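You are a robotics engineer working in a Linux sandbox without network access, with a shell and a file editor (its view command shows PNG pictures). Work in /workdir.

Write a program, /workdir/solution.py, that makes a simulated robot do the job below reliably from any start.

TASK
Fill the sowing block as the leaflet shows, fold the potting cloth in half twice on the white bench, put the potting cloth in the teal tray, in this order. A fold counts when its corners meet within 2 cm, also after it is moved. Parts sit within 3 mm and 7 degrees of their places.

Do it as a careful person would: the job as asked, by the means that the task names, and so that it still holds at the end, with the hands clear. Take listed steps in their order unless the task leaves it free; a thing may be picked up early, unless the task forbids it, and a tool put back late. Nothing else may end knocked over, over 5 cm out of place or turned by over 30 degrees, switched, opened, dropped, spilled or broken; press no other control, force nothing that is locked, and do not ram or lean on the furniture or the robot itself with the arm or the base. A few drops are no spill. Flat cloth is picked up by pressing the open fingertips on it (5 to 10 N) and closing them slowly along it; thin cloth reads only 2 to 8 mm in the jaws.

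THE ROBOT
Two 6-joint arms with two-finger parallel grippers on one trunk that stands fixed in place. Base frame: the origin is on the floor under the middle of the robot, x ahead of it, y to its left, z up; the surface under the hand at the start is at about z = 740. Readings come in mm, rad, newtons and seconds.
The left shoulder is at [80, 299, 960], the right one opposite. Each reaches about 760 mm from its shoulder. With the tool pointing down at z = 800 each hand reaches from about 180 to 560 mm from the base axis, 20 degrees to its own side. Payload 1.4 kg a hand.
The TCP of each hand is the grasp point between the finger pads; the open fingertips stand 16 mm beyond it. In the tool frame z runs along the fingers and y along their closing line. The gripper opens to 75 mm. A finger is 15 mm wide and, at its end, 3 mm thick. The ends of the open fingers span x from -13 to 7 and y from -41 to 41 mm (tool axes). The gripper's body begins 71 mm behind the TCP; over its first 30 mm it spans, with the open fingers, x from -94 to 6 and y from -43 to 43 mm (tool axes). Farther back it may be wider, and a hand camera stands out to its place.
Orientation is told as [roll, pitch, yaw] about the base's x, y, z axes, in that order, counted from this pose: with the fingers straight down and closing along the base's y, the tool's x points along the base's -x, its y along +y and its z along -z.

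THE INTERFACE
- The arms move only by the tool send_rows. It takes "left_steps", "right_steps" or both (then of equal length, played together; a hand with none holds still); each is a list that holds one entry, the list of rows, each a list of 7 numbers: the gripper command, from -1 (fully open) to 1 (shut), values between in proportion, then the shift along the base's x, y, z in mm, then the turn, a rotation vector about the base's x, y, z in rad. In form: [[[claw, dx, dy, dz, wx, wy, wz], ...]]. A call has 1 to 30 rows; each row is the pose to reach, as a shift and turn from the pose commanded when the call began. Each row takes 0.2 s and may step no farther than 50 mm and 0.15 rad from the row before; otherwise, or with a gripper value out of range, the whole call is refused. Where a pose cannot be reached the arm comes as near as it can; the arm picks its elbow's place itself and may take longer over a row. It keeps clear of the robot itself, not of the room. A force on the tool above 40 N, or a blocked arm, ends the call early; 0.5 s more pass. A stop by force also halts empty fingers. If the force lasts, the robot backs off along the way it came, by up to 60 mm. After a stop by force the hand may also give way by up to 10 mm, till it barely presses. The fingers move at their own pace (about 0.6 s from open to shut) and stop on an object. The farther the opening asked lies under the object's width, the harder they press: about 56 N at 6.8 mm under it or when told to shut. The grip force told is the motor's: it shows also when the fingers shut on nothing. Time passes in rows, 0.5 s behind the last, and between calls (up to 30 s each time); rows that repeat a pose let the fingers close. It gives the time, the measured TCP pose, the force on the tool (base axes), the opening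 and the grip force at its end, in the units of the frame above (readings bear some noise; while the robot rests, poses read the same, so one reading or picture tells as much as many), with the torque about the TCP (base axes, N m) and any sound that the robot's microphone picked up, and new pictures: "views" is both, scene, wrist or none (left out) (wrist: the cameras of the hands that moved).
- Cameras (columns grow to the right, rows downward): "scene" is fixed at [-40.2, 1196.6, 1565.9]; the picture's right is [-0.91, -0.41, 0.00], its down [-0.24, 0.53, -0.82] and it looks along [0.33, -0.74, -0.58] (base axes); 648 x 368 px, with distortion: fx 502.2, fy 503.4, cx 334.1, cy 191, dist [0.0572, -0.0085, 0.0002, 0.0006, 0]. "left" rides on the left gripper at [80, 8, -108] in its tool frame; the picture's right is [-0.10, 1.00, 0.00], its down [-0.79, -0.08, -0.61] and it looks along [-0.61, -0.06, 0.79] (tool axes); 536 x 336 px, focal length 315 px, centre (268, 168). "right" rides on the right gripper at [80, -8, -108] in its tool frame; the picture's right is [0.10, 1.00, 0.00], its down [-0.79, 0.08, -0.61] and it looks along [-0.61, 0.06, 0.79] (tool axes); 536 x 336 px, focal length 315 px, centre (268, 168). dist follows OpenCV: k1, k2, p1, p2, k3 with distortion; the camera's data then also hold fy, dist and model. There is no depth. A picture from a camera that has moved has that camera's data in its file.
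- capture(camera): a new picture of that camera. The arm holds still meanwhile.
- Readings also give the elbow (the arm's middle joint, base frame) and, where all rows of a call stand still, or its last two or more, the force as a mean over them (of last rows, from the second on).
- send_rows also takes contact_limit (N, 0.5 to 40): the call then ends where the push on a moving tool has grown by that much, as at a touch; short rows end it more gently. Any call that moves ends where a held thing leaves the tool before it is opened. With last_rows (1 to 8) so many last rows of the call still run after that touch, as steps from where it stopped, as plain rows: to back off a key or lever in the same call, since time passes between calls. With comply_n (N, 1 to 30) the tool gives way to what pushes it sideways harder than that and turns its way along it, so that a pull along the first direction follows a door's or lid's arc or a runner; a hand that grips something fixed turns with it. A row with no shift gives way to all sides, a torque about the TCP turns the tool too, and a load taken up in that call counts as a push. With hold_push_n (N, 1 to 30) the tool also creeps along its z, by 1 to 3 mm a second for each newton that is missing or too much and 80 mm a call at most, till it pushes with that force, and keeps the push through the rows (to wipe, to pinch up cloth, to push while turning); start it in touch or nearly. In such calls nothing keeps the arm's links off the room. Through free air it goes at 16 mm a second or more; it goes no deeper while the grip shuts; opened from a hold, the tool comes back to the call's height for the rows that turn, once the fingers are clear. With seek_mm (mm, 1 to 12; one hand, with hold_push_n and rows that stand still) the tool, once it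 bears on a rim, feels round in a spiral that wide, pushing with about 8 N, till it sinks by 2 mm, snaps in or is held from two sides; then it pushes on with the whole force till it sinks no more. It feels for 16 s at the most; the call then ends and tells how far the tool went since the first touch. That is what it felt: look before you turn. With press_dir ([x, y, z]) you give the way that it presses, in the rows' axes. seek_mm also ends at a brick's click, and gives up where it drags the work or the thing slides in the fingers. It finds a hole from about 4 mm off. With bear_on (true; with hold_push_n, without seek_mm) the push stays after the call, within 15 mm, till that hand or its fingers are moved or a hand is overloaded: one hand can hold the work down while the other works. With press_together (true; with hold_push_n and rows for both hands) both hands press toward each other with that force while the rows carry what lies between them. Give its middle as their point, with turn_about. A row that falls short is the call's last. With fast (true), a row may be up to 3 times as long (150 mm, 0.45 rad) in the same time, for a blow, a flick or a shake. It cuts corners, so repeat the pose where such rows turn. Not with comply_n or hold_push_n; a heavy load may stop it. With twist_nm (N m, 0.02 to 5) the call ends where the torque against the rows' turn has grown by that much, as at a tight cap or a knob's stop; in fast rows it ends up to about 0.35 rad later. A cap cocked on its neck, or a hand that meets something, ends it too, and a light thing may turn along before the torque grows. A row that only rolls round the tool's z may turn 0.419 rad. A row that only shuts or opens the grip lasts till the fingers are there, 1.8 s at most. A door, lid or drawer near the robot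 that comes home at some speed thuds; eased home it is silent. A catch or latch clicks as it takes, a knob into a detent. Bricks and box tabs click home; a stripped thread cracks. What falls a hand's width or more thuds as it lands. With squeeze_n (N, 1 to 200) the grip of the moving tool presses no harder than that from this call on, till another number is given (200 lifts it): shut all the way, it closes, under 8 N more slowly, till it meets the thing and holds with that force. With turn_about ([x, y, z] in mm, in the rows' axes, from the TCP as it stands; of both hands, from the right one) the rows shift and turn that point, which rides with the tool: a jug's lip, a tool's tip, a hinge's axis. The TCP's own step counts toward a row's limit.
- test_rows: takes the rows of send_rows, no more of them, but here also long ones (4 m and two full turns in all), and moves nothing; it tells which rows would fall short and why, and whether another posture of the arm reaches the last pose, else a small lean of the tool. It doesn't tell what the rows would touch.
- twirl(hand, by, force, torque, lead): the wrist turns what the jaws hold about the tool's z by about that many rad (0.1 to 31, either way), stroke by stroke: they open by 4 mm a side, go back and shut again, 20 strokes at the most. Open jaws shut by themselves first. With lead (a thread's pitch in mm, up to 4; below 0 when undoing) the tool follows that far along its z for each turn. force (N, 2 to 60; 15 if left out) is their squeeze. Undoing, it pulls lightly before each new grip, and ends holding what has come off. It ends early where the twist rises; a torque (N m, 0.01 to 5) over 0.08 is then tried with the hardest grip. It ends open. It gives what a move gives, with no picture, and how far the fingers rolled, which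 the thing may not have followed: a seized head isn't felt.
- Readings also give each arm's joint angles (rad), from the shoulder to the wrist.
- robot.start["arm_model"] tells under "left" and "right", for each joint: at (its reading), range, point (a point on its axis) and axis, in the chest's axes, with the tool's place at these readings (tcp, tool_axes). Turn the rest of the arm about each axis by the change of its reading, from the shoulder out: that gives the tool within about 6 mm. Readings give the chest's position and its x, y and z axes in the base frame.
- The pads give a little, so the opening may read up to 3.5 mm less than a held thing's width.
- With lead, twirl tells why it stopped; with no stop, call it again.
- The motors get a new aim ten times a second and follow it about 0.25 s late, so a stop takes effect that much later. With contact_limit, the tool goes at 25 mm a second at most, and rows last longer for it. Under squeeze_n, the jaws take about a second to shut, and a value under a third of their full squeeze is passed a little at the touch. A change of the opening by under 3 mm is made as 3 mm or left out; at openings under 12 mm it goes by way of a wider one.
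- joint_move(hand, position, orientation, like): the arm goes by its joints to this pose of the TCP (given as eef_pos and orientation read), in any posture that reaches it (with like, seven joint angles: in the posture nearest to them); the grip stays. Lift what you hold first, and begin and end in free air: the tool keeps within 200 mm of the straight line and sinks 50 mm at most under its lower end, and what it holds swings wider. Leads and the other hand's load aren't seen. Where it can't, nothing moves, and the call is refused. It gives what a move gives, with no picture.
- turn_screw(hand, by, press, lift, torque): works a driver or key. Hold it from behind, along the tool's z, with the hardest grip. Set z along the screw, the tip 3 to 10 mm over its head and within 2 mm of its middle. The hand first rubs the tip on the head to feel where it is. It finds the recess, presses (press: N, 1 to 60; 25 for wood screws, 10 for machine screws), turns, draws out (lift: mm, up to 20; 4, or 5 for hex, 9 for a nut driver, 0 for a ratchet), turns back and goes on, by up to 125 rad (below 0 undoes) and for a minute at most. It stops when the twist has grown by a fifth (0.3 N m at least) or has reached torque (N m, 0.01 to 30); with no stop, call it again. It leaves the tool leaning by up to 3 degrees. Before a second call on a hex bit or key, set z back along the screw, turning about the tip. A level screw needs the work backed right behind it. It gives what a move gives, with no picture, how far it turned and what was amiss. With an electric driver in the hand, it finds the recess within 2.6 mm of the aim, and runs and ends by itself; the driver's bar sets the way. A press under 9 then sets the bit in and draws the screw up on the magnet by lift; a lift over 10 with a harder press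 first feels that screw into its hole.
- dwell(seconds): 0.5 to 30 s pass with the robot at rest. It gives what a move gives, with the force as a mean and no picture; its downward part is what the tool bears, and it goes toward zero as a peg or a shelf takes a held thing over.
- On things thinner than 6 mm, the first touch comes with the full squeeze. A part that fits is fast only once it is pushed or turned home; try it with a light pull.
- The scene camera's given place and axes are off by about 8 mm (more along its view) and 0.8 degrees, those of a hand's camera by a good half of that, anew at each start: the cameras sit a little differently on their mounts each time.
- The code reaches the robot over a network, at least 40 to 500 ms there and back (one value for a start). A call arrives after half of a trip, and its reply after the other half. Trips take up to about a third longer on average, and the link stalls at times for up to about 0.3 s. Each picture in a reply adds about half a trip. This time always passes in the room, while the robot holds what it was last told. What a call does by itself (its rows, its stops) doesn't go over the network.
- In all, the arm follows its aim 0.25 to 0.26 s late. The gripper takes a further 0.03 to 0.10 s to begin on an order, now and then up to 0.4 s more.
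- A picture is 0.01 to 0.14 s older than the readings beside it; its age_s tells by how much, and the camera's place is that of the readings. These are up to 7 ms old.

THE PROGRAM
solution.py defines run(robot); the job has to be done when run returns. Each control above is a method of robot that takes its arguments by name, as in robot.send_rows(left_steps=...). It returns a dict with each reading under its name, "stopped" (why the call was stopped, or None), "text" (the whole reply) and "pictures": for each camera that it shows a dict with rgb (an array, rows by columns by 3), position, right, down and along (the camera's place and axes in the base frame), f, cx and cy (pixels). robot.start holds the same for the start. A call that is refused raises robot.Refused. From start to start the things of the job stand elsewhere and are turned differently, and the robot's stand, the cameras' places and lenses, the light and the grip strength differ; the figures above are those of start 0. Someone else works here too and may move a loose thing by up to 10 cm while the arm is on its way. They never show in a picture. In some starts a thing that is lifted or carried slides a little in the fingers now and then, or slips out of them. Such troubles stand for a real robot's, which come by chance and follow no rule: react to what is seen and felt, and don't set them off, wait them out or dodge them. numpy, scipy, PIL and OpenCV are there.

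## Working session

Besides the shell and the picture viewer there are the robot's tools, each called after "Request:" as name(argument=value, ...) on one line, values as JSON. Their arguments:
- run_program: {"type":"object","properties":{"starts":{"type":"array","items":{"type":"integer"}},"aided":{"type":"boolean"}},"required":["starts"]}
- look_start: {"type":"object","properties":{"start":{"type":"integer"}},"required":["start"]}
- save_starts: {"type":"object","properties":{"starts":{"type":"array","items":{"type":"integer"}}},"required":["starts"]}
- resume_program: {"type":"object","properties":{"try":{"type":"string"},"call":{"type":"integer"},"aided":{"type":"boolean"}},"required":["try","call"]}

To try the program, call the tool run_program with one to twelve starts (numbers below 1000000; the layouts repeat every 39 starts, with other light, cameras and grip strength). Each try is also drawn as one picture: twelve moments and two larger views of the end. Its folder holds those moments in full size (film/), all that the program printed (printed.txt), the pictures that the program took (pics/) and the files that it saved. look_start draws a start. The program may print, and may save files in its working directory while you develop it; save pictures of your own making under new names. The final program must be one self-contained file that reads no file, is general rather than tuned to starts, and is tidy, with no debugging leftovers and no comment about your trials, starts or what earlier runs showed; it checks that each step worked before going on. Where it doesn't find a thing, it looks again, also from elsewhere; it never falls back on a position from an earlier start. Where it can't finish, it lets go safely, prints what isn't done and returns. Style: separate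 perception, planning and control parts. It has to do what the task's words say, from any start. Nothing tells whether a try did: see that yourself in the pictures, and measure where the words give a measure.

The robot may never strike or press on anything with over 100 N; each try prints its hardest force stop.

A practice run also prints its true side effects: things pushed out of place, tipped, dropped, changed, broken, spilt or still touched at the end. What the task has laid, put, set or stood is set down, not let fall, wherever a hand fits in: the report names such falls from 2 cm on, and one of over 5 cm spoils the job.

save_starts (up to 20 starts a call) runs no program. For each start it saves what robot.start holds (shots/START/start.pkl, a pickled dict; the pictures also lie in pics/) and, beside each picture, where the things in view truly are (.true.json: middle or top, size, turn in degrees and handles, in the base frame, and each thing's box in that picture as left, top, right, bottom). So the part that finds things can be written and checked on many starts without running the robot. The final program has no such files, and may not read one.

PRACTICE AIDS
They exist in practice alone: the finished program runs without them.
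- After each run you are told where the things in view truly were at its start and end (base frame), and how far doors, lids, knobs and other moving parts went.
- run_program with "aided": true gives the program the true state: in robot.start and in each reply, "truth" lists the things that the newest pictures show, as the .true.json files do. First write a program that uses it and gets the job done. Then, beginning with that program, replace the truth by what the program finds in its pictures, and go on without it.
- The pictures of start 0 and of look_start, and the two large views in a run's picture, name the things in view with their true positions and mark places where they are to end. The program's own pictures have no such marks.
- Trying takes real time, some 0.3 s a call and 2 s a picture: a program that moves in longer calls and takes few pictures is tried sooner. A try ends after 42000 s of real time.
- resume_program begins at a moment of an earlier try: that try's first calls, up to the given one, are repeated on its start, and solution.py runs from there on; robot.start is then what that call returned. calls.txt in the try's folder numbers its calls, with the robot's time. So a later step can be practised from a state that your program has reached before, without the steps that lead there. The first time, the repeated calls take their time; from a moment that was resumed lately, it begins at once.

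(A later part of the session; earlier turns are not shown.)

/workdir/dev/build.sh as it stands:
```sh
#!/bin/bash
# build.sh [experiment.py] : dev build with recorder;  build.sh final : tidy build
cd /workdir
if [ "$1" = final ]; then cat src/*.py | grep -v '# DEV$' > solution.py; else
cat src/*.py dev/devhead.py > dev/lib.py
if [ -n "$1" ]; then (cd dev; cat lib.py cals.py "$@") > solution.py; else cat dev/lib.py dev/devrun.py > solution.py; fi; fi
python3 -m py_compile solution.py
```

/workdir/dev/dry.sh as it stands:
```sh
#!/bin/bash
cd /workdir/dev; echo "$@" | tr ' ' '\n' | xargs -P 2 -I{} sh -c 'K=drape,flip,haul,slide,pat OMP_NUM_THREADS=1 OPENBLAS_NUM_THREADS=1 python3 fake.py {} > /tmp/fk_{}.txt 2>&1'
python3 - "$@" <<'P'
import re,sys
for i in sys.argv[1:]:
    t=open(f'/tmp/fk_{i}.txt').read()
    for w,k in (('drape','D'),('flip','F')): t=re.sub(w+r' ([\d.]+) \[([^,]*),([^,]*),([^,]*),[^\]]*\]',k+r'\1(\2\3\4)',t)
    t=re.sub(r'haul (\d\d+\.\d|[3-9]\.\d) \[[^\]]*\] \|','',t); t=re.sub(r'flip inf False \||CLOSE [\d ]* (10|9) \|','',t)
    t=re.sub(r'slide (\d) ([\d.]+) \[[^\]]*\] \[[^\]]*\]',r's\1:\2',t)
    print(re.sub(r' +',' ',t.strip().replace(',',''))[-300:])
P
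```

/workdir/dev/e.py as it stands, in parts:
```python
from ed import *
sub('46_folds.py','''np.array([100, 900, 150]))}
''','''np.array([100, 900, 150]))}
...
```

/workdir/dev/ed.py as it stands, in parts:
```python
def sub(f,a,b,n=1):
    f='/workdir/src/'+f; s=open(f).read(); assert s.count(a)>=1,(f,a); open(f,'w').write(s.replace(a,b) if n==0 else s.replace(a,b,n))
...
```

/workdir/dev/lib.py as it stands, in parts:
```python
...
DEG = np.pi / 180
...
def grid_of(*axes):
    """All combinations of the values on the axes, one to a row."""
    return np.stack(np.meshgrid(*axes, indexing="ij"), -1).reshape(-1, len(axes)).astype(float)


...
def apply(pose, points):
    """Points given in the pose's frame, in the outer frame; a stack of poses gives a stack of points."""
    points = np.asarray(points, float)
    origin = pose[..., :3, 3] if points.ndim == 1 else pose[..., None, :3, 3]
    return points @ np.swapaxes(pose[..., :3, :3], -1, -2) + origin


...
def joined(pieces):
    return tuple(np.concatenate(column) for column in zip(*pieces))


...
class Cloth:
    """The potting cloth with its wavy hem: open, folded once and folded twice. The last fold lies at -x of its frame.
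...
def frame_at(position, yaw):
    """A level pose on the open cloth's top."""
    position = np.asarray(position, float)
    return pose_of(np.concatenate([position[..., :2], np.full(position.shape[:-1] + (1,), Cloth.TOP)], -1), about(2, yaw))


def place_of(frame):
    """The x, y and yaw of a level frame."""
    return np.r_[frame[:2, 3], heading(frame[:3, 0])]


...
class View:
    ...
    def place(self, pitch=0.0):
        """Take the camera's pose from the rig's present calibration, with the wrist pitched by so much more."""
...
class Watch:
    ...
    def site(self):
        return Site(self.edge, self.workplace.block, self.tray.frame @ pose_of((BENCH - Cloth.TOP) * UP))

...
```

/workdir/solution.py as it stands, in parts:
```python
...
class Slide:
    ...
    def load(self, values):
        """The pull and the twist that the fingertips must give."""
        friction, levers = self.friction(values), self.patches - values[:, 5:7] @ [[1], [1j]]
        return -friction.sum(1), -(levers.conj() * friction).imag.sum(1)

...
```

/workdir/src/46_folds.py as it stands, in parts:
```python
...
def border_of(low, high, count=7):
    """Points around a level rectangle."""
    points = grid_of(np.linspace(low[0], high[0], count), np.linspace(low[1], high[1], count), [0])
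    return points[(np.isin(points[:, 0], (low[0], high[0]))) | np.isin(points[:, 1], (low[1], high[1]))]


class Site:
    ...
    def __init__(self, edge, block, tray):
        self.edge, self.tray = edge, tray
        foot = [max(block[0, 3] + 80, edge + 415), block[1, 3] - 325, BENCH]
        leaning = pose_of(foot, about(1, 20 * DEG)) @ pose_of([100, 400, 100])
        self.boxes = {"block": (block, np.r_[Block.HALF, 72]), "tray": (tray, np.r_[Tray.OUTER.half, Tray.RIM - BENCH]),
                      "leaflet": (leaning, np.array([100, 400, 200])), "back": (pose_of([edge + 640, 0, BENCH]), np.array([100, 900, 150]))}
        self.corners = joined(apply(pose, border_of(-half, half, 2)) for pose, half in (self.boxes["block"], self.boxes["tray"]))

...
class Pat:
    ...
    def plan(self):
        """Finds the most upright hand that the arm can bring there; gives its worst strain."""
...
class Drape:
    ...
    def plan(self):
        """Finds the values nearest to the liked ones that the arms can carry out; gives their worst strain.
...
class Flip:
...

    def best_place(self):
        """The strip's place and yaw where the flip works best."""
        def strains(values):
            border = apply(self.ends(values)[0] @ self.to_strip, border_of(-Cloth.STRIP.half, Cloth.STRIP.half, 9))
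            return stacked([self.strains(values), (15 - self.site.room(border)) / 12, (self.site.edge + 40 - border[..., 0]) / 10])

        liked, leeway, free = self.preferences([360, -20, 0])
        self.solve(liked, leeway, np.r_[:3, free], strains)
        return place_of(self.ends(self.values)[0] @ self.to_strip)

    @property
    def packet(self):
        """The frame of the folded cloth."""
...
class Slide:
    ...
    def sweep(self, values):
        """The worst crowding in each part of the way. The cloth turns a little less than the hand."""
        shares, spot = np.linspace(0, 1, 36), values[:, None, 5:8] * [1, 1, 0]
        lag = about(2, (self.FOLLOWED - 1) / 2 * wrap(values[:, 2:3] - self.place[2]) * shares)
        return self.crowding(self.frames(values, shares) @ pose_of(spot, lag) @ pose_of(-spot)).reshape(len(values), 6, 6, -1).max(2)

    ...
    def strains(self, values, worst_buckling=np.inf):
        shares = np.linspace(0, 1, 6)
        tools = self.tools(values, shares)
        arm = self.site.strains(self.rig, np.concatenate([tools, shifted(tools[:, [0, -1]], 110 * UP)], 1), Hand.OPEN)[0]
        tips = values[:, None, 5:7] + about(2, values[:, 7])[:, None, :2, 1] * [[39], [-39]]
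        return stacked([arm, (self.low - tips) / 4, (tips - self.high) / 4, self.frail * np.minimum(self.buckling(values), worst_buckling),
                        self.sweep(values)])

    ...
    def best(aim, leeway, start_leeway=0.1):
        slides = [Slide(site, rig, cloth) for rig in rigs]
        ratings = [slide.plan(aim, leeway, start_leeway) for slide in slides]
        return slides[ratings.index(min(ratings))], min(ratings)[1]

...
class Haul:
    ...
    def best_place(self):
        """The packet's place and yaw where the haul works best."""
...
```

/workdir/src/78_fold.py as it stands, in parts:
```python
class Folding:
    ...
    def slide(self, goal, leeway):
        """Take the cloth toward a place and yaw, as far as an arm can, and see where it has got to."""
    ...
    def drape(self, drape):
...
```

```bash
cd /workdir/dev; cat > /tmp/e1.py <<'E'
from ed import *
sub('46_folds.py','self.corners = joined(apply(pose, border_of(-half, half, 2)) for pose, half in (self.boxes["block"], self.boxes["tray"]))',
 'self.corners = np.concatenate([apply(pose, border_of(-half, half, 2)) for pose, half in (self.boxes["block"], self.boxes["tray"])])')
sub('46_folds.py','                        self.sweep(values)])','                        self.sweep(values) - self.cramped])')
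E
PYTHONPATH=. python3 /tmp/e1.py; cat ed.py | head -20; echo "" > devrun.py; ./build.sh; rm -rf ../__pycache__; time ./dry.sh 0 5 21 17 32 13 15 24 6 1
```

```text
def sub(f,a,b,n=1):
    f='/workdir/src/'+f; s=open(f).read(); assert s.count(a)>=1,(f,a); open(f,'w').write(s.replace(a,b) if n==0 else s.replace(a,b,n))
def between(f,a,b,new):
    """replace from the start of a up to (not including) b; b None = end"""
    f='/workdir/src/'+f; s=open(f).read(); i=s.index(a); j=len(s) if b is None else s.index(b,i+1); open(f,'w').write(s[:i]+new+s[j:])
0 [ 460. -376. -57.] D0.2(307 -26 -1) |s0:0.6 |F7.2(196 28 -14) |s1:0.8 |F0.3(298 -32 -3) |s0:0.1 |haul 0.5 [316 -133 99 5 2 15 20 40 14] |241
5 [ 561. -403. -100.] D6.9(310 -66 0) |s0:0.0 |D0.9(303 -66 -1) |s1:1.3 |F0.6(323 14 -9) |s1:0.4 |haul 1.8 [575 -155 54 11 11 28 24 39 19] |s1:0.1 |haul 2.0 [611 -159 66 3 2 20 20 38 18] |251
21 [ 469. -364. -122.] D0.1(308 5 0) |s1:0.2 |F0.4(349 103 -16) |s1:0.3 |haul 1.8 [554 -115 51 7 14 14 11 38 21] |s1:0.1 |haul 1.0 [599 -130 58 1 2 6 5 38 21] |222
17 [ 577. -361. -120.] D0.7(306 -23 1) |s1:1.2 |F0.4(329 72 -14) |s1:0.6 |haul 2.6 [607 -76 56 7 15 15 14 38 20] |s1:0.1 |haul 1.2 [649 -98 70 3 7 8 10 38 20] |225
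32 [ 563. -353. -95.] D0.1(307 -21 1) |s1:0.9 |F0.4(329 66 -15) |s1:0.1 |haul 1.7 [552 -101 69 9 10 18 22 37 18] |s1:0.1 |haul 0.9 [586 -88 80 2 0 16 18 38 19] |220
13 [ 611. -352. -95.] D9.0(320 -29 1) |s1:0.0 |D0.1(319 -25 1) |s1:1.0 |F1.4(356 67 -16) |s1:0.1 |F0.4(345 14 -3) |s1:0.2 |haul 1.3 [569 -88 76 8 14 27 32 38 17] |s1:0.1 |haul 0.9 [598 -80 89 3 3 20 27 39 18] |267
15 [ 487. -422. -123.] D1.1(306 -56 -2) |s1:0.0 |D1.6(305 -58 -4) |s1:0.0 |D1.9(305 -59 -4) |s0:0.0 |D1.9(305 -59 -4) |s0:0.0 |D1.9(305 -59 -4) |s0:0.0 |D1.9(305 -59 -4) |s0:0.4 |s1:0.5 |F0.9(277 -7 -5) |s1:1.0 |haul 1.6 [548 -142 54 7 14 7 6 38 21] |s1:0.1 |haul 0.8 [596 -174 67 1 4 2 3 38 20] |373
24 [ 399. -340. -90.] D0.1(307 -16 1) |s1:0.6 |F0.4(338 83 -19) |s1:0.1 |haul 0.8 [389 -75 74 4 6 14 10 39 21] |195
6 [ 467. -382. -116.] D0.2(307 -21 -1) |s0:0.1 |s1:1.0 |F1.1(349 48 -19) |s1:0.1 |F0.4(319 -26 -3) |s1:0.6 |haul 1.6 [506 -87 55 7 14 6 5 40 21] |s1:0.1 |haul 0.8 [554 -124 70 2 4 4 4 39 21] |274
1 [ 492. -460. -71.] D0.3(304 -99 1) |s1:0.2 |F0.4(316 -52 -14) |s1:0.1 |haul 0.6 [404 -209 86 7 4 22 29 40 10] |193
real	2m26.751s
user	4m21.690s
sys	0m23.533s
```

```bash
cd /workdir; cat src/78_fold.py src/76_watch.py src/90_run.py
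```

```text
class Folding:
    """Folds the cloth twice and takes it to the tray."""

    HOLDING, STAGGER = 0.7, 15.0

    def __init__(self, workplace):
        self.workplace, self.body, self.watch = workplace, workplace.body, Watch(workplace)
        self.arms, self.rigs = self.body.arms, [arm.rig for arm in self.body.arms]
        self.cloth, self.holders, self.hauls = None, [], 0

    def find(self, outline=None, frame=None):
        """See where the cloth is now, which is expected in a new frame if one is given. A new shape may not have come about."""
        before = (self.cloth.outline, self.cloth.frame if outline or frame is None else frame)
        self.cloth = self.watch.find_cloth(*[(outline, frame)] * bool(outline), before)

    def hover(self, courses, gaps):
        """Bring the hands above the cloth, one after the other, and down to the second pose of their courses."""
        for arm in self.arms:
            if len(courses) > 1 or arm not in courses:
                self.workplace.park(arm)
        for (arm, course), gap in zip(courses.items(), gaps):
            self.body.travel(arm, arm.rig.joints_for(course[0]), gap)
        if not self.body.follow_all({arm: course[1:2] for arm, course in courses.items()}, 20, rest=1):
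            raise Setback("the hands do not get down to the cloth")
        if not self.watch.unmoved(courses, self.cloth):
            raise Setback("the cloth is not where it was")

    def carry(self, courses, step, **options):
        """Move the hands that have gripped the cloth, and check that they still have it."""
        self.holders = list(courses)
        done = self.body.follow_all(courses, step, **options)
        if min(arm.gap for arm in courses) < self.HOLDING:
            raise Setback("the cloth is not in the fingers")
        if not done and not self.body.follow_all({arm: course[-1:] for arm, course in courses.items()}, step / 2, **options):
            raise Setback("the hands are stopped on their way")

    def let_go(self, gap=25.0):
        arms, self.holders = self.holders, []
        self.body.play({arm: arm.wanted[None] for arm in arms}, dict.fromkeys(arms, gap), rest=1, touching=True)
        self.body.follow_all({arm: leaving(arm.goal) for arm in arms}, 12)

    def back_off(self):
        """Lower and let go whatever the hands still have of the cloth, and raise them."""
        if self.holders:
            drop = min(apply(arm.goal, Hand.TIP * UP)[2] for arm in self.holders) - Tray.RIM - 5
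            self.body.follow_all({arm: [shifted(arm.goal, -max(drop, 0) * UP)] for arm in self.holders}, 12, touching=True)
            self.let_go()
        self.body.follow_all({arm: [shifted(arm.goal, max(CARRY_HEIGHT + 15 - arm.goal[2, 3], 0) * UP)] for arm in self.arms}, 15)

    def persist(self, step, complaint):
        """Repeat a step, which is told the number of the attempt, till it tells that it is done."""
        for attempt in range(11):
            try:
                if step(attempt):
                    return
            except Setback as setback:
                say('SETBACK',setback); SHOT('setback')  # DEV
                self.back_off()
                self.find()
        raise Failure(complaint)

    def check_corners(self):
        if self.cloth.stagger > self.STAGGER:
            raise Failure("the corners of the cloth do not meet")

    def slide(self, goal, leeway):
        """Take the cloth toward a place and yaw, as far as an arm can, and see where it has got to."""
        slide, strain = best_slide(self.watch.site, self.rigs, self.cloth, goal, leeway)
        say('slide',self.rigs.index(slide.rig),round(strain,1),np.round(goal/np.array([1,1,DEG])),np.round(np.delete(slide.values,[3,4])/[1,1,DEG,1,1,DEG,DEG,DEG]))  # DEV
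        if strain > 2.5:
            raise Failure("no hand can shift the cloth")
        arm = self.arms[self.rigs.index(slide.rig)]
        ends = slide.tools(slide.values, np.array([0.0, 1.0]))
        tools = slide.tools(slide.values, np.linspace(0, 1, len(poses_between(*ends, 7, 0.06)) + 1))
        self.hover({arm: shifted(tools[0], np.outer([110, 45], UP))}, [Hand.OPEN])
        press = Press.onto(self.body, {arm: tools[0]}, slide.force)
        press.slide(arm, tools)
        press.ease()
        self.back_off()
        self.find(frame=slide.frames(slide.values, np.array([slide.FOLLOWED]))[0])
        SHOT('slid')  # DEV

    def worth_sliding(self, strain, goal, leeway):
        """Whether the cloth should go to a better place, rather than be worked on with this strain."""
        off = goal - place_of(self.cloth.frame)
        return strain > 2.5 or (np.abs([*off[:2], wrap(off[2])]) > leeway).any()

    def draw_clear(self):
        """Slide a cloth that touches the tray a little away from it. If the tray comes along, the hem is caught, and is not forced."""
        tray, place = self.watch.tray.frame[:3, 3], place_of(self.cloth.frame)
        self.slide(place + 35 * unit((place - tray) * [1, 1, 0]), [8, 8, 4 * DEG])
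        self.watch.find_tray()
        if self.watch.touches_tray(self.cloth) and np.linalg.norm(self.watch.tray.frame[:3, 3] - tray) > 8:
            raise Failure("the cloth is caught at the tray")

    def drape(self, drape):
        def courses(stations):
            return dict(zip(self.arms, drape.tools(drape.values, stations)))

        self.hover(courses(drape.STATIONS[:2]), [drape.GAP] * 2)
        Press.onto(self.body, {arm: course[0] for arm, course in courses(drape.STATIONS[2:3]).items()}, drape.FORCE).pinch_up()
        lift = drape.between(2, (12,))
        self.carry(courses(lift[:1]), 8, touching=True, rest=1)
        self.carry(courses(np.r_[lift[1:], drape.between(3, (22,))]), 45)
        self.carry(courses(drape.between(4, (3, 3, 4, 12, 3))), 45)
        self.let_go()

    def fold_once(self):
        def step(attempt):
            drape = Drape(self.watch.site, self.rigs, self.cloth)
            strain = drape.plan()
            say('drape',round(strain,1),np.round(drape.values/np.r_[1,1,[DEG]*11]).astype(int).tolist())  # DEV
            if attempt < 2 and self.watch.touches_tray(self.cloth):
                self.draw_clear()
            elif strain > 1 + min(0.2 * attempt, 1) or abs(place_of(self.cloth.frame)[2]) > 13 * DEG:
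                self.slide(np.array([max(self.watch.edge + 180, 460), -40, 0]), [15, 100, 8 * DEG])
            else:
                self.drape(drape)
                self.find(Cloth.STRIP, drape.strip)
                SHOT('fold')  # DEV
            return self.cloth.outline is Cloth.STRIP

        self.cloth = self.watch.survey()
        SHOT('start')  # DEV
        self.persist(step, "the open cloth does not get folded")
        self.check_corners()

    def pinch_end(self, flip):
        """Take hold of the strip's end. A bite that is a little too long draws the upper layer in, so it is measured and mended first."""
        for tries_left in (3, 2, 1, 0):
            press = Press.onto(self.body, {arm: flip.tools(flip.values, hand)[flip.ON] for hand, arm in enumerate(self.arms)}, flip.FORCE)
            miss = np.nan_to_num(self.watch.bite(self.arms[0], flip.near) - flip.BITE)
            say('  bite',round(miss,1))  # DEV
            if abs(miss) < 1.6 - 0.2 * tries_left or not tries_left:
                break
            press.ease()
            flip.shift_bite(-0.9 * miss)
        SHOT('press')  # DEV
        press.pinch({arm: partial(flip.closing, hand) for hand, arm in enumerate(self.arms)})

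    def flip(self, flip):
        def courses(first, last):
            return {arm: flip.tools(flip.values, hand)[first:last + 1] for hand, arm in enumerate(self.arms)}

        self.hover(courses(flip.ABOVE, flip.NEAR), [pinch.gap for pinch in flip.PINCHES])
        self.pinch_end(flip)
        self.carry(courses(flip.RAISED, flip.RAISED), 20, touching=True, rest=1)
        SHOT('pinched')  # DEV
        self.carry(courses(flip.RISING, flip.HANGING), 20, rest=1)
        for station in (flip.OVER, flip.DOWN):
            self.carry(courses(station, station), 12, rest=1)
            flip.plan_end(self.watch.far_end(flip.ends(flip.values)[1]))
            say('end',np.round(place_of(flip.far)/[1,1,DEG],1),np.round(flip.values[[10,11,12,19,20,21]]/DEG)); SHOT('in')  # DEV
        self.carry(courses(flip.DOWN, flip.LAID), 15, rest=1)
        SHOT('laid')  # DEV
        self.holders = []
        self.body.follow_all(courses(flip.OPENED, flip.OPENED), 6, dict.fromkeys(self.arms, flip.OPENING), touching=True, rest=1)
        self.body.follow_all(courses(flip.STROKED, flip.STROKED), 8, touching=True, rest=1)
        press = Press(self.body, {arm: course[0] for arm, course in courses(flip.PRESSED, flip.PRESSED).items()}, flip.FORCE)
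        SHOT('under')  # DEV
        press.ease()
        self.body.follow_all(courses(flip.CLEAR, flip.CLEAR), 15)

    def fold_again(self):
        def step(attempt):
            flip = Flip(self.watch.site, self.rigs, self.cloth)
            strain = flip.plan() if abs(wrap(place_of(self.cloth.frame)[2] - goal[2])) < 20 * DEG else np.inf
            say('flip',round(strain,1),strain<99 and np.round(flip.values/np.r_[1,1,DEG,1,[DEG]*18]).astype(int).tolist())  # DEV
            if strain > 0.8 + 0.15 * attempt and self.worth_sliding(strain, goal, leeway):
                self.slide(goal, leeway)
            else:
                self.flip(flip)
                self.find(Cloth.PACKET, flip.packet)
                SHOT('fold')  # DEV
            return self.cloth.outline is Cloth.PACKET

        goal, leeway = Flip(self.watch.site, self.rigs, self.cloth).best_place(), [12, 12, 5 * DEG]
        self.persist(step, "the cloth does not get folded a second time")
        self.check_corners()

    def haul(self, haul):
        arm, tools = self.workplace.right, haul.tools(haul.values)
        self.hover({arm: tools[:haul.ON]}, [haul.GAP])
        on, shut = tools[[haul.ON, haul.SHUT]]
        self.body.follow(arm, [shifted(on, 5 * UP)], 10, rest=1)
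        self.body.settle(arm, shifted(on, 5 * UP), Hand.TIP * UP, 1.5, 2)
        self.body.follow(arm, [on], 5, touching=True)
        closing = nudged(on, np.outer(np.linspace(0.1, 1, 10), twist_between(on, shut)))
        SHOT('beak')  # DEV
        self.body.play({arm: arm.rig.joints_for(closing)}, {arm: 0.0}, rest=4, touching=True, squeeze_n=5)
        self.holders, self.hauls = [arm], self.hauls + 1
        if self.body.grip(arm, 0.0) < haul.THINNEST:
            raise Setback("the fold is not in the fingers")
        SHOT('gripped')  # DEV
        self.carry({arm: tools[haul.RAISED:haul.OVER]}, 12)
        self.carry({arm: tools[haul.OVER:]}, 12)
        SHOT('in')  # DEV
        self.let_go(haul.OPENING)

    def pat(self):
        arm, pat = self.workplace.right, Pat(self.watch.site, self.rigs[1], self.cloth)
        if pat.plan() < 2:
            tools = pat.tools(pat.values)
            self.hover({arm: tools}, [pat.GAP])
            Press.onto(self.body, {arm: tools[-1]}, pat.FORCE).ease()
            self.back_off()
        SHOT('patted')  # DEV

    def put_away(self):
        def step(attempt):
            if self.watch.in_tray(self.cloth):
                self.pat()
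                return True
            haul = Haul(self.watch.site, self.rigs[1], self.cloth, self.hauls)
            strain = haul.plan()
            say('haul',round(strain,1),np.round(haul.values/np.r_[1,1,DEG,1,[DEG]*5]).astype(int).tolist())  # DEV
            goal, leeway = Haul(self.watch.site, self.rigs[1], self.cloth).best_place(), [20, 20, 6 * DEG]
            if strain > 1 + min(0.25 * attempt, 1) and self.worth_sliding(strain, goal, leeway):
                self.slide(goal, leeway)
            else:
                self.haul(haul)
                self.find(frame=haul.ends(haul.values)[1])
                SHOT('tray')  # DEV
            return False

        self.persist(step, "the cloth does not get into the tray")
        self.check_corners()


class Watch:
    """Keeps track of the cloth, the tray and the bench's front edge with the right camera."""

    AREA = grid_of(np.arange(190, 760, 30), np.arange(-620, 200, 30), [BENCH])

    def __init__(self, workplace):
        self.workplace, self.body, self.arm = workplace, workplace.body, workplace.right
        self.edge, self.tray = TRUNK_HALF[0], None

    @property
    def site(self):
        return Site(self.edge, self.workplace.block, self.tray.frame @ pose_of((BENCH - Cloth.TOP) * UP))

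    def chart(self, views, height=Cloth.TOP + 1):
        block = apply(self.workplace.block, Block.hull())
        return Chart([(view, self.workplace.usable(view) * view.free_of([block, *view.other])) for view in views], height)

    def look_over(self, points, count, taken=()):
        workplace, arm = self.workplace, self.arm
        workplace.park(workplace.left)
        postures = workplace.lookouts[arm].covering(points, 0.0, count, [view.joints for view in taken], steep=1.0)
        return [workplace.look_from(arm, joints) for joints in shortest_tour(arm.joints, postures)]

    def search(self, name, find, points, views, needed):
        """Look till enough of an outline is seen: around where it was last, or else all over the bench."""
        for _ in range(4):
            views += self.look_over(points, 3, views)
            trace = find(views)
            say('  search',name,trace and (place_of(trace.frame)/[1,1,DEG],trace.seen,round(trace.misfit,1)))  # DEV
            if trace is not None and trace.seen >= needed:
                return trace
            points = self.AREA if trace is None else trace.points
        if trace is None or trace.seen < 0.5:
            raise Failure(f"the {name} was not found")
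        return trace

    def find_tray(self, views=()):
        def find(views):
            chart = self.chart(views, Tray.RIM)
            return chart.find(chart.teal, Tray.OUTER, self.edge)

        self.tray = self.search("teal tray", find, self.AREA if self.tray is None else self.tray.points, list(views), 0.7)

    def find_cloth(self, *guesses):
        """The cloth, which is expected as one of these pairs of an outline and a frame."""
        def find(views):
            chart = self.chart(views)
            traces = [chart.find(chart.cloth, outline, self.edge, None if outline is Cloth.OPEN else heading(frame[:3, 0]))
                      for outline, frame in guesses]
            return min(filter(None, traces), key=lambda trace: trace.misfit, default=None)

        outline, frame = guesses[0]
        cloth = self.search("potting cloth", find, apply(frame, outline.points * 1.15), [], 0.85)
        if cloth.misfit > 8:
            raise Failure("the cloth lies crumpled")
        return cloth

    def survey(self):
        """Find the edge and the tray; gives the open cloth."""
        views = self.look_over(self.AREA, 4)
        views += self.look_over(self.AREA[(self.AREA[:, 0] < 380) & (self.AREA[:, 1] > -400)], 2, views)
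        self.edge = self.chart(views).front_edge()
        self.find_tray(views)
        chart = self.chart(views)
        cloth = chart.find(chart.cloth, Cloth.OPEN, self.edge)
        return self.find_cloth((Cloth.OPEN, frame_at([450, 0], 0) if cloth is None else cloth.frame))

    def touches_tray(self, cloth):
        return self.site.room(apply(cloth.frame, cloth.outline.points), ("tray",)).min() < 3

    def in_tray(self, cloth):
        self.find_tray()
        return (np.abs(apply(np.linalg.inv(self.tray.frame), cloth.points)[:, :2]) < Tray.INNER + 12).all()

    def bite(self, arm, corner):
        """How far from the hem a hand's inner fingertip presses, near the frame at the strip's open corner; not a number if unseen."""
        chart = self.chart([self.body.look(arm)])
        tips = apply(np.linalg.inv(corner) @ arm.pose, grid_of([0], [-arm.gap / 2, arm.gap / 2], [Hand.TIP]))
        return tips[:, 0].max() + chart.borders(chart.cloth, apply(corner, [[0, -35, 0]]), -corner[None, :3, 0], 18)[0]

    def far_end(self, frame):
        """The frame at the open corner of the strip's far end, which is expected near this one, seen past the holding hands."""
        chart = self.chart([self.body.look(arm) for arm in self.body.arms])
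        end = chart.fit(chart.cloth, Cloth.END, frame @ pose_of([*-Cloth.END.half, 0]))
        say('  far end',np.round(end.offsets))  # DEV
        if np.isnan(end.offsets[:10].reshape(2, 5)).sum(1).max() > 3:
            return frame
        hem, side = np.nan_to_num(end.offsets[[[3, 4], [5, 6]]]).mean(1)
        return end.frame @ pose_of([*Cloth.END.half + [hem, side], 0])

    def unmoved(self, arms, cloth):
        """Whether the hovering hands' cameras show the cloth where it was traced. Raised folds hide what is behind them."""
        normals, height = cloth.outline.normals @ cloth.frame[:3, :3].T, cloth.outline.height
        verdicts = []
        for view in map(self.body.look, arms):
            chart, rays = self.chart([view]), cloth.points - view.camera[:3, 3]
            hidden = np.maximum((rays * normals).sum(1, keepdims=True), 0) * height / -rays[:, 2:]
            inside, outside = cloth.points - (9 + height / 3) * normals, cloth.points + (12 + hidden) * normals
            wrong = np.r_[chart.at(chart.bare, inside) > 0.5, chart.at(chart.cloth, outside) > 0.8]
            verdicts.extend(wrong[chart.at(chart.seen, np.r_[inside, outside]) > 0.99])
        say('  unmoved',sum(verdicts),len(verdicts))  # DEV
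        return sum(verdicts) < max(3, 0.15 * len(verdicts))


def run(robot):
    workplace = Workplace(robot)
    filling, folding = Filling(workplace), Folding(workplace)
    steps = {"fill the sowing block": (filling.run, filling.back_off),
             "fold the cloth in half": (folding.fold_once, folding.back_off),
             "fold it in half again": (folding.fold_again, folding.back_off),
             "put the cloth in the teal tray": (folding.put_away, folding.back_off)}
    for count, (step, back_off) in enumerate(steps.values()):
        try:
            step()
        except Exception as trouble:
            say('FAILED',traceback.format_exc())  # DEV
            print(f"Stopped: {trouble}. Not done: {'; '.join(list(steps)[count:])}.")
            back_off()
            break
    else:
        print("Done: the block is filled, and the cloth lies in the tray, folded twice.")
    for arm in workplace.body.arms:
        workplace.park(arm)
```

```bash
cd /workdir/dev; time ./dry.sh 2 3 4 7 8 9 10 11 12 14 16 18 19 20 22 23 25 26 27 28 29 31 33 34 35 36 37 38 | cut -c1-260
```

```text
2 [ 562. -343. -69.] D0.8(319 -24 1) |s1:1.1 |F1.7(357 62 -16) |s1:0.1 |F0.4(343 14 -4) |s1:0.1 |haul 0.9 [474 -99 90 5 3 26 33 40 15] |222
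3 [ 581. -505. -109.] D0.6(309 -49 1) |s1:0.1 |F0.4(339 30 -12) |s1:0.1 |haul 2.1 [604 -250 60 8 13 26 33 37 14] |s1:0.1 |haul 1.0 [649 -246 70 3 2 22 29 38 17] |227
4 [ 618. -393. -75.] D5.1(318 -5 1) |s1:0.0 |D0.1(318 -30 1) |s1:1.0 |F1.7(362 52 -16) |s1:0.1 |F0.4(356 36 -5) |s1:0.0 |haul 0.7 [535 -140 84 9 5 33 44 40 12] |234
7 [ 419. -475. -95.] D1.2(311 -54 1) |s1:0.0 |D0.1(307 -34 1) |s1:0.2 |F0.4(337 45 -14) |s1:0.1 |haul 0.6 [424 -195 67 6 7 8 12 40 18] |218
8 [ 539. -360. -84.] D0.1(307 -39 1) |s1:0.1 |F0.4(338 48 -14) |s1:0.1 |haul 0.7 [491 -101 79 7 7 21 24 39 17] |201
9 [ 490. -358. -101.] D0.1(307 -15 1) |s1:1.1 |F0.4(333 52 -13) |s1:0.1 |haul 1.5 [504 -98 69 6 9 15 10 38 20] |s1:0.1 |haul 1.0 [534 -94 77 1 2 7 5 38 21] |215
10 [ 594. -419. -84.] D14.4(325 -55 1) |s1:0.0 |D0.1(319 -32 1) |s1:1.0 |F1.6(361 51 -16) |s1:0.1 |F0.4(350 35 -4) |s1:0.1 |haul 0.9 [539 -158 80 8 7 28 38 40 13] |239
11 [ 582. -432. -78.] D0.1(308 -35 1) |s1:0.1 |F0.4(338 47 -15) |s1:0.1 |haul 0.9 [506 -174 81 10 6 28 40 39 11] |199
12 [ 624. -404. -89.] D0.4(319 -40 1) |s1:0.9 |F1.6(362 51 -16) |s1:0.1 |F0.4(351 37 -5) |s1:0.1 |haul 1.0 [614 -148 68 8 5 29 38 40 16] |223
14 [ 449. -399. -76.] D0.1(307 -35 1) |s1:0.2 |F0.4(325 14 -14) |s1:0.1 |haul 0.6 [383 -141 84 5 5 15 15 40 18] |197
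16 [ 497. -458. -101.] D0.2(304 -72 1) |s1:0.1 |F0.5(317 -46 -15) |s1:0.1 |haul 0.9 [517 -201 63 5 10 22 19 37 17] |199
18 [ 428. -447. -106.] D0.2(309 -70 2) |s1:0.1 |F0.4(323 -36 -15) |s1:0.1 |haul 1.7 [462 -191 65 4 11 14 10 38 20] |s1:0.0 |haul 0.8 [493 -186 74 1 2 6 5 38 21] |216
19 [ 565. -404. -120.] D1.1(317 -35 0) |s1:0.0 |D0.1(317 -33 0) |s1:1.0 |F1.6(362 54 -16) |s1:0.1 |F0.4(352 42 -5) |s1:0.6 |haul 1.3 [643 -142 47 8 13 16 15 39 20] |s1:0.1 |haul 0.7 [686 -162 57 1 3 12 10 39 20] |258
20 [ 443. -328. -88.] D0.1(306 -5 0) |s1:1.2 |F0.4(334 77 -15) |s1:0.1 |haul 0.8 [427 -65 75 4 6 13 9 39 21] |195
22 [ 417. -391. -106.] D0.1(308 -33 1) |s1:0.1 |F0.4(332 15 -12) |s1:0.1 |haul 1.3 [461 -133 64 5 8 12 8 38 21] |s1:0.0 |haul 0.8 [485 -129 73 1 1 5 5 39 21] |213
23 [ 640. -447. -96.] D11.6(318 -45 0) |s1:0.0 |D0.1(319 -29 1) |s1:1.0 |F1.6(362 52 -16) |s1:0.1 |F0.4(356 39 -6) |s1:0.1 |haul 1.4 [650 -198 59 10 8 36 43 39 18] |s1:0.1 |haul 0.5 [697 -190 70 4 -6 31 35 39 21] |270
25 [ 503. -412. -76.] D1.0(305 -57 1) |s0:0.0 |D0.8(307 -58 1) |s1:0.4 |F0.4(322 -11 -16) |s1:0.1 |haul 0.6 [399 -164 94 7 9 23 27 39 14] |223
26 [ 475. -295. -91.] D4.0(322 28 -1) |s1:0.0 |D0.1(321 27 -1) |s0:0.0 |D0.1(320 26 1) |s0:0.5 |F0.7(381 138 -15) |s1:0.2 |haul 0.8 [466 -28 73 5 7 13 10 39 21] |263
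27 [ 436. -298. -105.] D0.1(308 37 -1) |s1:0.7 |F0.4(347 138 -17) |s1:0.1 |haul 1.1 [472 -36 64 5 9 12 9 38 21] |192
28 [ 482. -312. -113.] D0.1(308 46 -1) |s0:0.0 |s1:1.0 |F0.4(322 76 -12) |s0:0.6 |haul 0.9 [532 -34 56 8 13 7 6 39 21] |238
29 [ 571. -371. -63.] D0.1(308 -33 1) |s1:0.1 |F0.4(338 48 -15) |s1:0.3 |haul 0.7 [412 -155 105 8 9 32 42 40 7] |200
31 [ 477. -388. -67.] D0.1(307 -32 1) |s1:0.2 |F0.4(336 46 -14) |s1:0.5 |haul 0.5 [380 -128 89 5 2 15 21 40 15] |192
33 [ 389. -402. -95.] D0.2(302 -47 4) |s1:0.3 |F0.3(319 26 -12) |s1:0.1 |haul 0.8 [394 -134 72 4 7 13 9 39 21] |196
34 [ 488. -444. -74.] D0.1(308 -35 1) |s1:0.1 |F0.4(322 5 -13) |s1:0.2 |haul 0.5 [402 -183 86 6 5 20 27 40 13] |196
35 [ 642. -395. -97.] D0.2(319 -35 1) |s1:1.0 |F1.5(362 51 -16) |s1:0.1 |F0.4(355 39 -6) |s1:0.1 |haul 1.3 [645 -149 60 12 9 36 37 39 17] |s1:0.1 |haul 1.0 [687 -140 71 3 -1 28 33 38 19] |246
36 [ 344. -428. -83.] D0.2(307 -48 1) |s1:0.4 |F0.4(297 -5 -15) |s1:0.1 |haul 0.7 [308 -155 79 4 5 -3 3 37 19] |192
37 [ 513. -425. -58.] D0.2(307 -58 1) |s1:0.3 |F0.2(319 10 -11) |s1:0.1 |haul 0.6 [368 -186 98 7 2 27 37 40 9] |193
38 [ 565. -406. -94.] D0.1(306 -35 1) |s1:0.2 |F0.4(337 47 -15) |s1:0.1 |haul 1.1 [544 -149 71 9 11 28 28 38 16] |200
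real	6m36.453s
user	11m37.465s
sys	1m8.712s
```

```bash
cd /workdir/dev; cat /tmp/fk_15.txt | tr '|' '\n' | cut -c1-140 | head -30; grep -l "start.*\b327\b" ../runs/12*/calls.txt 2>/dev/null | head; ls ../runs | grep -E "_(start)?(327|288|249|210)" 
```

```text
15 [ 487. -422. -123.] drape 1.1 [306, -56, -2, 5, 12, 7, 12, 9, 0, 16, 3, 20, 20] 
slide 1 0.0 [460. -40.   0.] [460. -46.  -0. -79. 102. 139.   0.   0.] 
drape 1.6 [305, -58, -4, 4, 12, 6, 12, 5, 0, 18, 1, 20, 20] 
slide 1 0.0 [460. -40.   0.] [460. -46.  -0. -78. 103. -63.  -0.  -0.] 
drape 1.9 [305, -59, -4, 4, 12, 6, 12, 4, 0, 19, 1, 20, 20] 
slide 0 0.0 [460. -40.   0.] [ 460.  -46.   -0.  -78.  104. -111.    0.   -0.] 
drape 1.9 [305, -59, -4, 4, 12, 6, 12, 4, 0, 19, 1, 20, 20] 
slide 0 0.0 [460. -40.   0.] [ 460.  -46.   -0.  -75.   95. -108.    0.   -0.] 
drape 1.9 [305, -59, -4, 4, 12, 6, 12, 4, 0, 19, 1, 20, 20] 
slide 0 0.0 [460. -40.   0.] [ 460.  -46.   -0.  -30.  103. -107.    0.   -0.] 
drape 1.9 [305, -59, -4, 4, 12, 6, 12, 4, 0, 19, 1, 20, 20] 
flip inf False 
slide 0 0.4 [ 458. -148.   98.] [349. -20.  -1. -37.  85.  -4.   4.   4.] 
flip inf False 
slide 1 0.5 [ 458. -148.   98.] [ 452. -103.  100.  -39.  -56.    0.    0.    2.] 
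flip 0.9 [277, -7, -5, -76, -1, 0, 24, -1, -5, 27, -4, -18, 19, -1, 0, 25, -2, -15, 19, -5, -31, 28] 
haul 10.8 [334, -97, -5, 18, 12, -52, 31, 16, 21] 
slide 1 1.0 [ 606. -180.   70.] [ 586. -126.   65.   14.  -18.  -56.   -1.   29.] 
haul 1.6 [548, -142, 54, 7, 14, 7, 6, 38, 21] 
slide 1 0.1 [ 607. -180.   70.] [ 605. -179.   69.   -7.  -14.  -49.   16.   26.] 
haul 0.8 [596, -174, 67, 1, 4, 2, 3, 38, 20] 
373
117_start288
```

```bash
cd /workdir/dev; grep -h "drape\|^.*slide\|flip\|haul" ../runs/117_start288/log.txt | cut -c1-150; sed -n 1,200p fake.py | head -90
```

```text
[446 798s] drape 1.0 [304, -61, -1, 5, 13, 6, 13, 9, 0, 16, 4, 20, 20]
[446 798s] slide 1 0.0 [460. -40.   0.] [ 460.  -64.   -0. -130.    9.  -15.    0.    0.]
[466 840s] drape 1.0 [305, -57, -2, 5, 12, 6, 12, 6, 0, 16, 4, 20, 20]
[499 918s] flip inf False
[499 918s] slide 1 0.8 [ 441. -138.   93.] [356. -19.   1. -38.  87.  -2.   2.   2.]
[521 976s] flip inf False
[521 976s] slide 1 0.2 [ 441. -138.   93.] [ 438. -140.   93.  -39.  -18.   -0.    0.    0.]
[543 1023s] flip 0.3 [301, -16, -12, -81, 0, 0, 28, 0, -4, 26, 4, -21, 29, 0, 0, 16, -2, -14, 18, 1, -30, 17]
[597 1134s] haul 12.6 [348, -117, -11, 16, 9, -50, 32, 19, 29]
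[597 1134s] slide 0 0.7 [ 599. -179.   72.] [ 523. -132.   66.   12.  -25.  -84.   21.   48.]
[630 1214s] haul 2.3 [522, -133, 59, 7, 15, 9, 7, 38, 21]
[630 1214s] slide 1 0.1 [ 600. -180.   73.] [ 595. -180.   73.  -12.    8.  -35.    8.   22.]
[659 1274s] haul 0.8 [595, -174, 75, 0, 2, 7, 5, 39, 21]
[690 1334s] haul 0.8 [596, -174, 75, 0, 2, 6, 6, 40, 20]
[721 1392s] haul 0.8 [597, -171, 75, 0, 2, 6, 6, 40, 20]
[755 1452s] haul 0.8 [598, -166, 75, 0, 2, 7, 6, 40, 21]
[787 1512s] haul 0.8 [600, -164, 76, 0, 2, 8, 7, 40, 21]
[819 1570s] haul 0.8 [602, -158, 77, 0, 2, 9, 7, 40, 21]
[850 1628s] haul 0.8 [604, -153, 78, 0, 1, 10, 8, 40, 21]
[881 1686s] haul 0.7 [605, -148, 79, 0, 1, 11, 9, 40, 20]
[913 1742s] haul 0.8 [607, -144, 79, 0, 1, 12, 9, 40, 21]
"""dry run of solution.py with a perfect robot and an ideal cloth"""
import sys,os,numpy as np,pickle; sys.path.insert(0,'/workdir'); from common import *
LAY=pickle.load(open('/workdir/dev/layouts.pkl','rb')); os.makedirs('/tmp/fk',exist_ok=True); os.chdir('/tmp/fk')
import solution as S
class Fake:
    Refused=ValueError
    def __init__(s,n):
        s.start=dict(load(n)); s.T=truth(n); s.start['truth']=list(s.T.values()); s.t=0
        s.P={a:S.read_pose(s.start,a) for a in ('left','right')}; s.g={a:75. for a in s.P}; s.k={a:S.Kinematics(s.start,a) for a in s.P}; s.wr=999
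    def reply(s):
        r=dict(stopped=None,text='',time_s=s.t,truth=list(s.T.values()),pictures={})
        for a,P in s.P.items(): r.update({a+'_eef_pos':P[:3,3].tolist(),a+'_orientation':Rot.from_matrix(P[:3,:3]@S.about(1,-np.pi)).as_euler('xyz').tolist(),a+'_finger_gap':max(s.g[a],2.),a+'_contact_force':[0,0,0]})
        return r
    def send_rows(s,**k):
        ways={}
        for a in s.P:
            if a+'_steps' in k:
                rows=np.array(k[a+'_steps'][0]); d=np.diff(np.r_[np.zeros((1,6)),rows[:,1:]],axis=0); R=Rot.from_rotvec(np.r_[np.zeros((1,3)),rows[:,4:]])
                assert np.linalg.norm(d[:,:3],axis=1).max()<=50.01 and (R[1:]*R[:-1].inv()).magnitude().max()<=.1501,('step',a,np.linalg.norm(d[:,:3],axis=1).max(),(R[1:]*R[:-1].inv()).magnitude().max())
                ways[a]=S.nudged(s.P[a],rows[:,1:]); s.P[a]=ways[a][-1]; s.g[a]=(1-rows[-1,0])*37.5; n=len(rows)
        d=S.room_between(*[S.arm_balls(s.k[a],s.k[a].inverse(ways.get(a,s.P[a][None]))) for a in s.P]); s.wr=min(s.wr,d.min()); d.min()<10 and print("CLOSE",S._CLOCK[0],d.argmin(),n,round(d.min()),end=" |")
        s.t+=n*.2+.5; return s.reply()
    def dwell(s,seconds): s.t+=seconds; return s.reply()
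    def test_rows(s,**k): return dict(text='fine')
    def capture(s,camera): return dict(pictures={camera:s.start['pictures'][camera]})
if __name__=='__main__':
    tr=lambda o,f:S.Trace(o,f,np.zeros(20)); um=S.Watch.unmoved
    S.Watch.find_cloth=lambda s,g,*r:(s.look_over(S.apply(g[1],g[0].points),1),tr(*g))[1]; S.Watch.find_tray=lambda s,v=():None; S.Watch.unmoved=lambda *a:True; S.Watch.far_end=lambda s,f:f
    S.say=lambda *a: print(*a,end=' |') if str(a[0]).strip().startswith(tuple(os.environ.get('K','haul,slide,STOP').split(','))) else None
    for n in map(int,sys.argv[1:]):
        l=LAY[n%39]; C=l['C']; c=C.mean(0); t=l['tray'] or [c[0],c[1]-320,-90]
        def survey(s): s.edge=max(160,l['edge']); s.tray=tr(S.Tray.OUTER,S.frame_at(t[:2],t[2]*S.DEG)); return tr(S.Cloth.OPEN,S.frame_at(c,S.heading(C[0]+C[3]-C[1]-C[2])-np.pi/2))
        S.Watch.survey=survey; S._CLOCK[:]=0,0; r=S.Recorder(Fake(n)); W=S.Workplace(r); W.block=S.pose_of([*l['block'][:2],768],S.about(2,l['block'][2]*S.DEG)); print(n,np.round(t),end=' ')
        try: F=S.Folding(W); F.fold_once(); F.fold_again(); F.put_away()
        except S.Failure as e: print('FAIL',e,end='')
        print(round(S._CLOCK[1]))
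```

```bash
cd /workdir/dev; cat > /tmp/e1.py <<'E'
from ed import *
sub('46_folds.py','''    @property
    def strip(self):''','''    def best_place(self):
        """The open cloth's place and yaw where the drape works best."""
        def rating(place):
            frame = frame_at(place, 0)
            self.ridge = place_of(frame @ Cloth.MIDDLE)
            room = self.site.room(apply(frame, border_of(-Cloth.OPEN.half, Cloth.OPEN.half, 25))).min()
            return max(self.plan(), (12 - room) / 12, 0.3) + abs(place[1] + 40) / 300

        return min(grid_of([max(self.site.edge + 180, 460)], np.arange(-130, 51, 30), [0]), key=rating)

    @property
    def strip(self):''')
sub('78_fold.py','self.slide(np.array([max(self.watch.edge + 180, 460), -40, 0]), [15, 100, 8 * DEG])','self.slide(drape.best_place(), [15, 50, 8 * DEG])')
E
PYTHONPATH=. python3 /tmp/e1.py; ./build.sh; rm -rf ../__pycache__; time ./dry.sh 15 5 13 4 7 10 19 23 25 26 | cut -c1-200
```

```text
15 [ 487. -422. -123.] D1.1(306 -56 -2) |s1:0.0 |D1.0(306 -56 -2) |s1:0.6 |s1:1.3 |F0.4(272 -23 -7) |s1:1.0 |haul 1.8 [550 -135 52 7 14 6 5 39 21] |s1:0.1 |haul 0.9 [595 -175 67 2 4 2 3 38 20] |251
5 [ 561. -403. -100.] D6.9(310 -66 0) |s1:0.0 |D0.9(308 -66 0) |s1:0.8 |F0.8(331 18 -12) |s1:0.4 |haul 1.6 [577 -154 56 11 11 28 24 39 19] |s1:0.1 |haul 2.0 [611 -159 66 3 2 20 20 38 18] |244
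13 [ 611. -352. -95.] D9.0(320 -29 1) |s0:0.0 |D0.1(319 -28 1) |s1:1.0 |F1.4(355 68 -16) |s1:0.1 |F0.4(345 14 -3) |s1:0.2 |haul 1.3 [569 -88 76 8 14 26 32 38 17] |s1:0.1 |haul 0.9 [597 -81 89 3 3 19 2
4 [ 618. -393. -75.] D5.1(318 -5 1) |s1:0.0 |D0.1(318 -29 1) |s1:1.0 |F1.5(362 51 -16) |s1:0.1 |F0.4(356 36 -5) |s1:0.1 |haul 0.7 [533 -141 85 9 5 34 45 40 13] |234
7 [ 419. -475. -95.] D1.2(311 -54 1) |s1:0.0 |D0.1(308 -33 1) |s1:0.2 |F0.4(338 45 -14) |s1:0.1 |haul 0.6 [424 -194 67 6 7 8 11 40 18] |211
10 [ 594. -419. -84.] D14.4(325 -55 1) |s1:0.0 |D0.1(319 -29 0) |s1:1.0 |F1.6(361 51 -16) |s1:0.1 |F0.4(352 38 -5) |s1:0.1 |haul 0.8 [540 -158 80 8 7 28 37 40 12] |240
19 [ 565. -404. -120.] D1.1(317 -35 0) |s1:0.0 |D0.1(317 -33 0) |s1:1.0 |F1.6(362 54 -16) |s1:0.1 |F0.4(352 42 -5) |s1:0.6 |haul 1.3 [643 -142 47 8 14 16 15 39 20] |s1:0.1 |haul 0.7 [686 -162 57 1 3 1
23 [ 640. -447. -96.] D11.6(318 -45 0) |s1:0.0 |D0.1(319 -29 1) |s1:1.0 |F1.6(362 52 -16) |s1:0.1 |F0.4(356 39 -6) |s1:0.1 |haul 1.4 [650 -198 59 10 8 36 43 39 18] |s1:0.1 |haul 0.5 [697 -190 70 4 -6 
25 [ 503. -412. -76.] D1.0(305 -57 1) |s0:0.0 |D0.8(304 -60 2) |s1:0.4 |F0.4(321 -12 -16) |s1:0.1 |haul 0.6 [398 -165 94 7 9 23 27 39 14] |223
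26 [ 475. -295. -91.] D4.0(322 28 -1) |s0:0.0 |D0.1(318 26 -1) |s1:0.5 |F0.8(376 142 -15) |s1:0.1 |haul 0.8 [464 -28 73 5 7 13 10 39 21] |233
real	3m27.839s
user	6m11.564s
sys	0m25.635s
```

```bash
cd /workdir/dev; grep -h "drape\|^.*slide\|flip\|haul" ../runs/129_start356/log.txt | cut -c1-150; python3 - <<'E'
import pickle
L=pickle.load(open('layouts.pkl','rb'))
for i in (5,15,0): print(i,L[i]['block'],L[i]['edge'],L[i]['tray'])
E
./build.sh y1.py; ls -la ../solution.py
```

```text
[423 647s] drape 5.8 [309, -65, 0, 15, 12, 15, 12, 14, 4, 10, 3, 20, 20]
[423 647s] slide 1 0.0 [460. -40.   0.] [ 460.  -81.   -1. -129.   10.  -10.    0.    0.]
[444 685s] drape 0.7 [308, -69, 1, 8, 12, 9, 12, 4, 0, 12, 4, 20, 20]
[476 754s] flip inf False
[476 754s] slide 1 0.7 [ 478. -117.   93.] [ 477. -113.   91.  -39.  -60.   -0.    0.   17.]
[499 803s] flip 0.3 [329, -6, -6, -112, 0, 0, 27, -2, -1, 28, 7, -28, 28, 0, 0, 19, -1, -11, 17, 2, -31, 21]
[564 911s] haul 9.9 [356, -96, -6, 11, 15, -34, 40, -21, 4]
[564 911s] slide 1 1.1 [ 610. -165.   74.] [ 572. -137.   69.   13.  -30.  -75.    0.   28.]
[594 972s] haul 0.7 [575, -139, 68, 5, 7, 21, 22, 39, 18]
5 [552.0, 247.0, -92.0] 253.0 [561.0, -403.0, -100.0]
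15 [513.0, 250.0, -90.0] 203.0 [487.3, -421.8, -122.8]
0 [530.0, 283.0, -99.0] 153.0 [459.7, -376.3, -57]
-rw-r--r-- 1 agent agent 180936 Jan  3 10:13 ../solution.py
```

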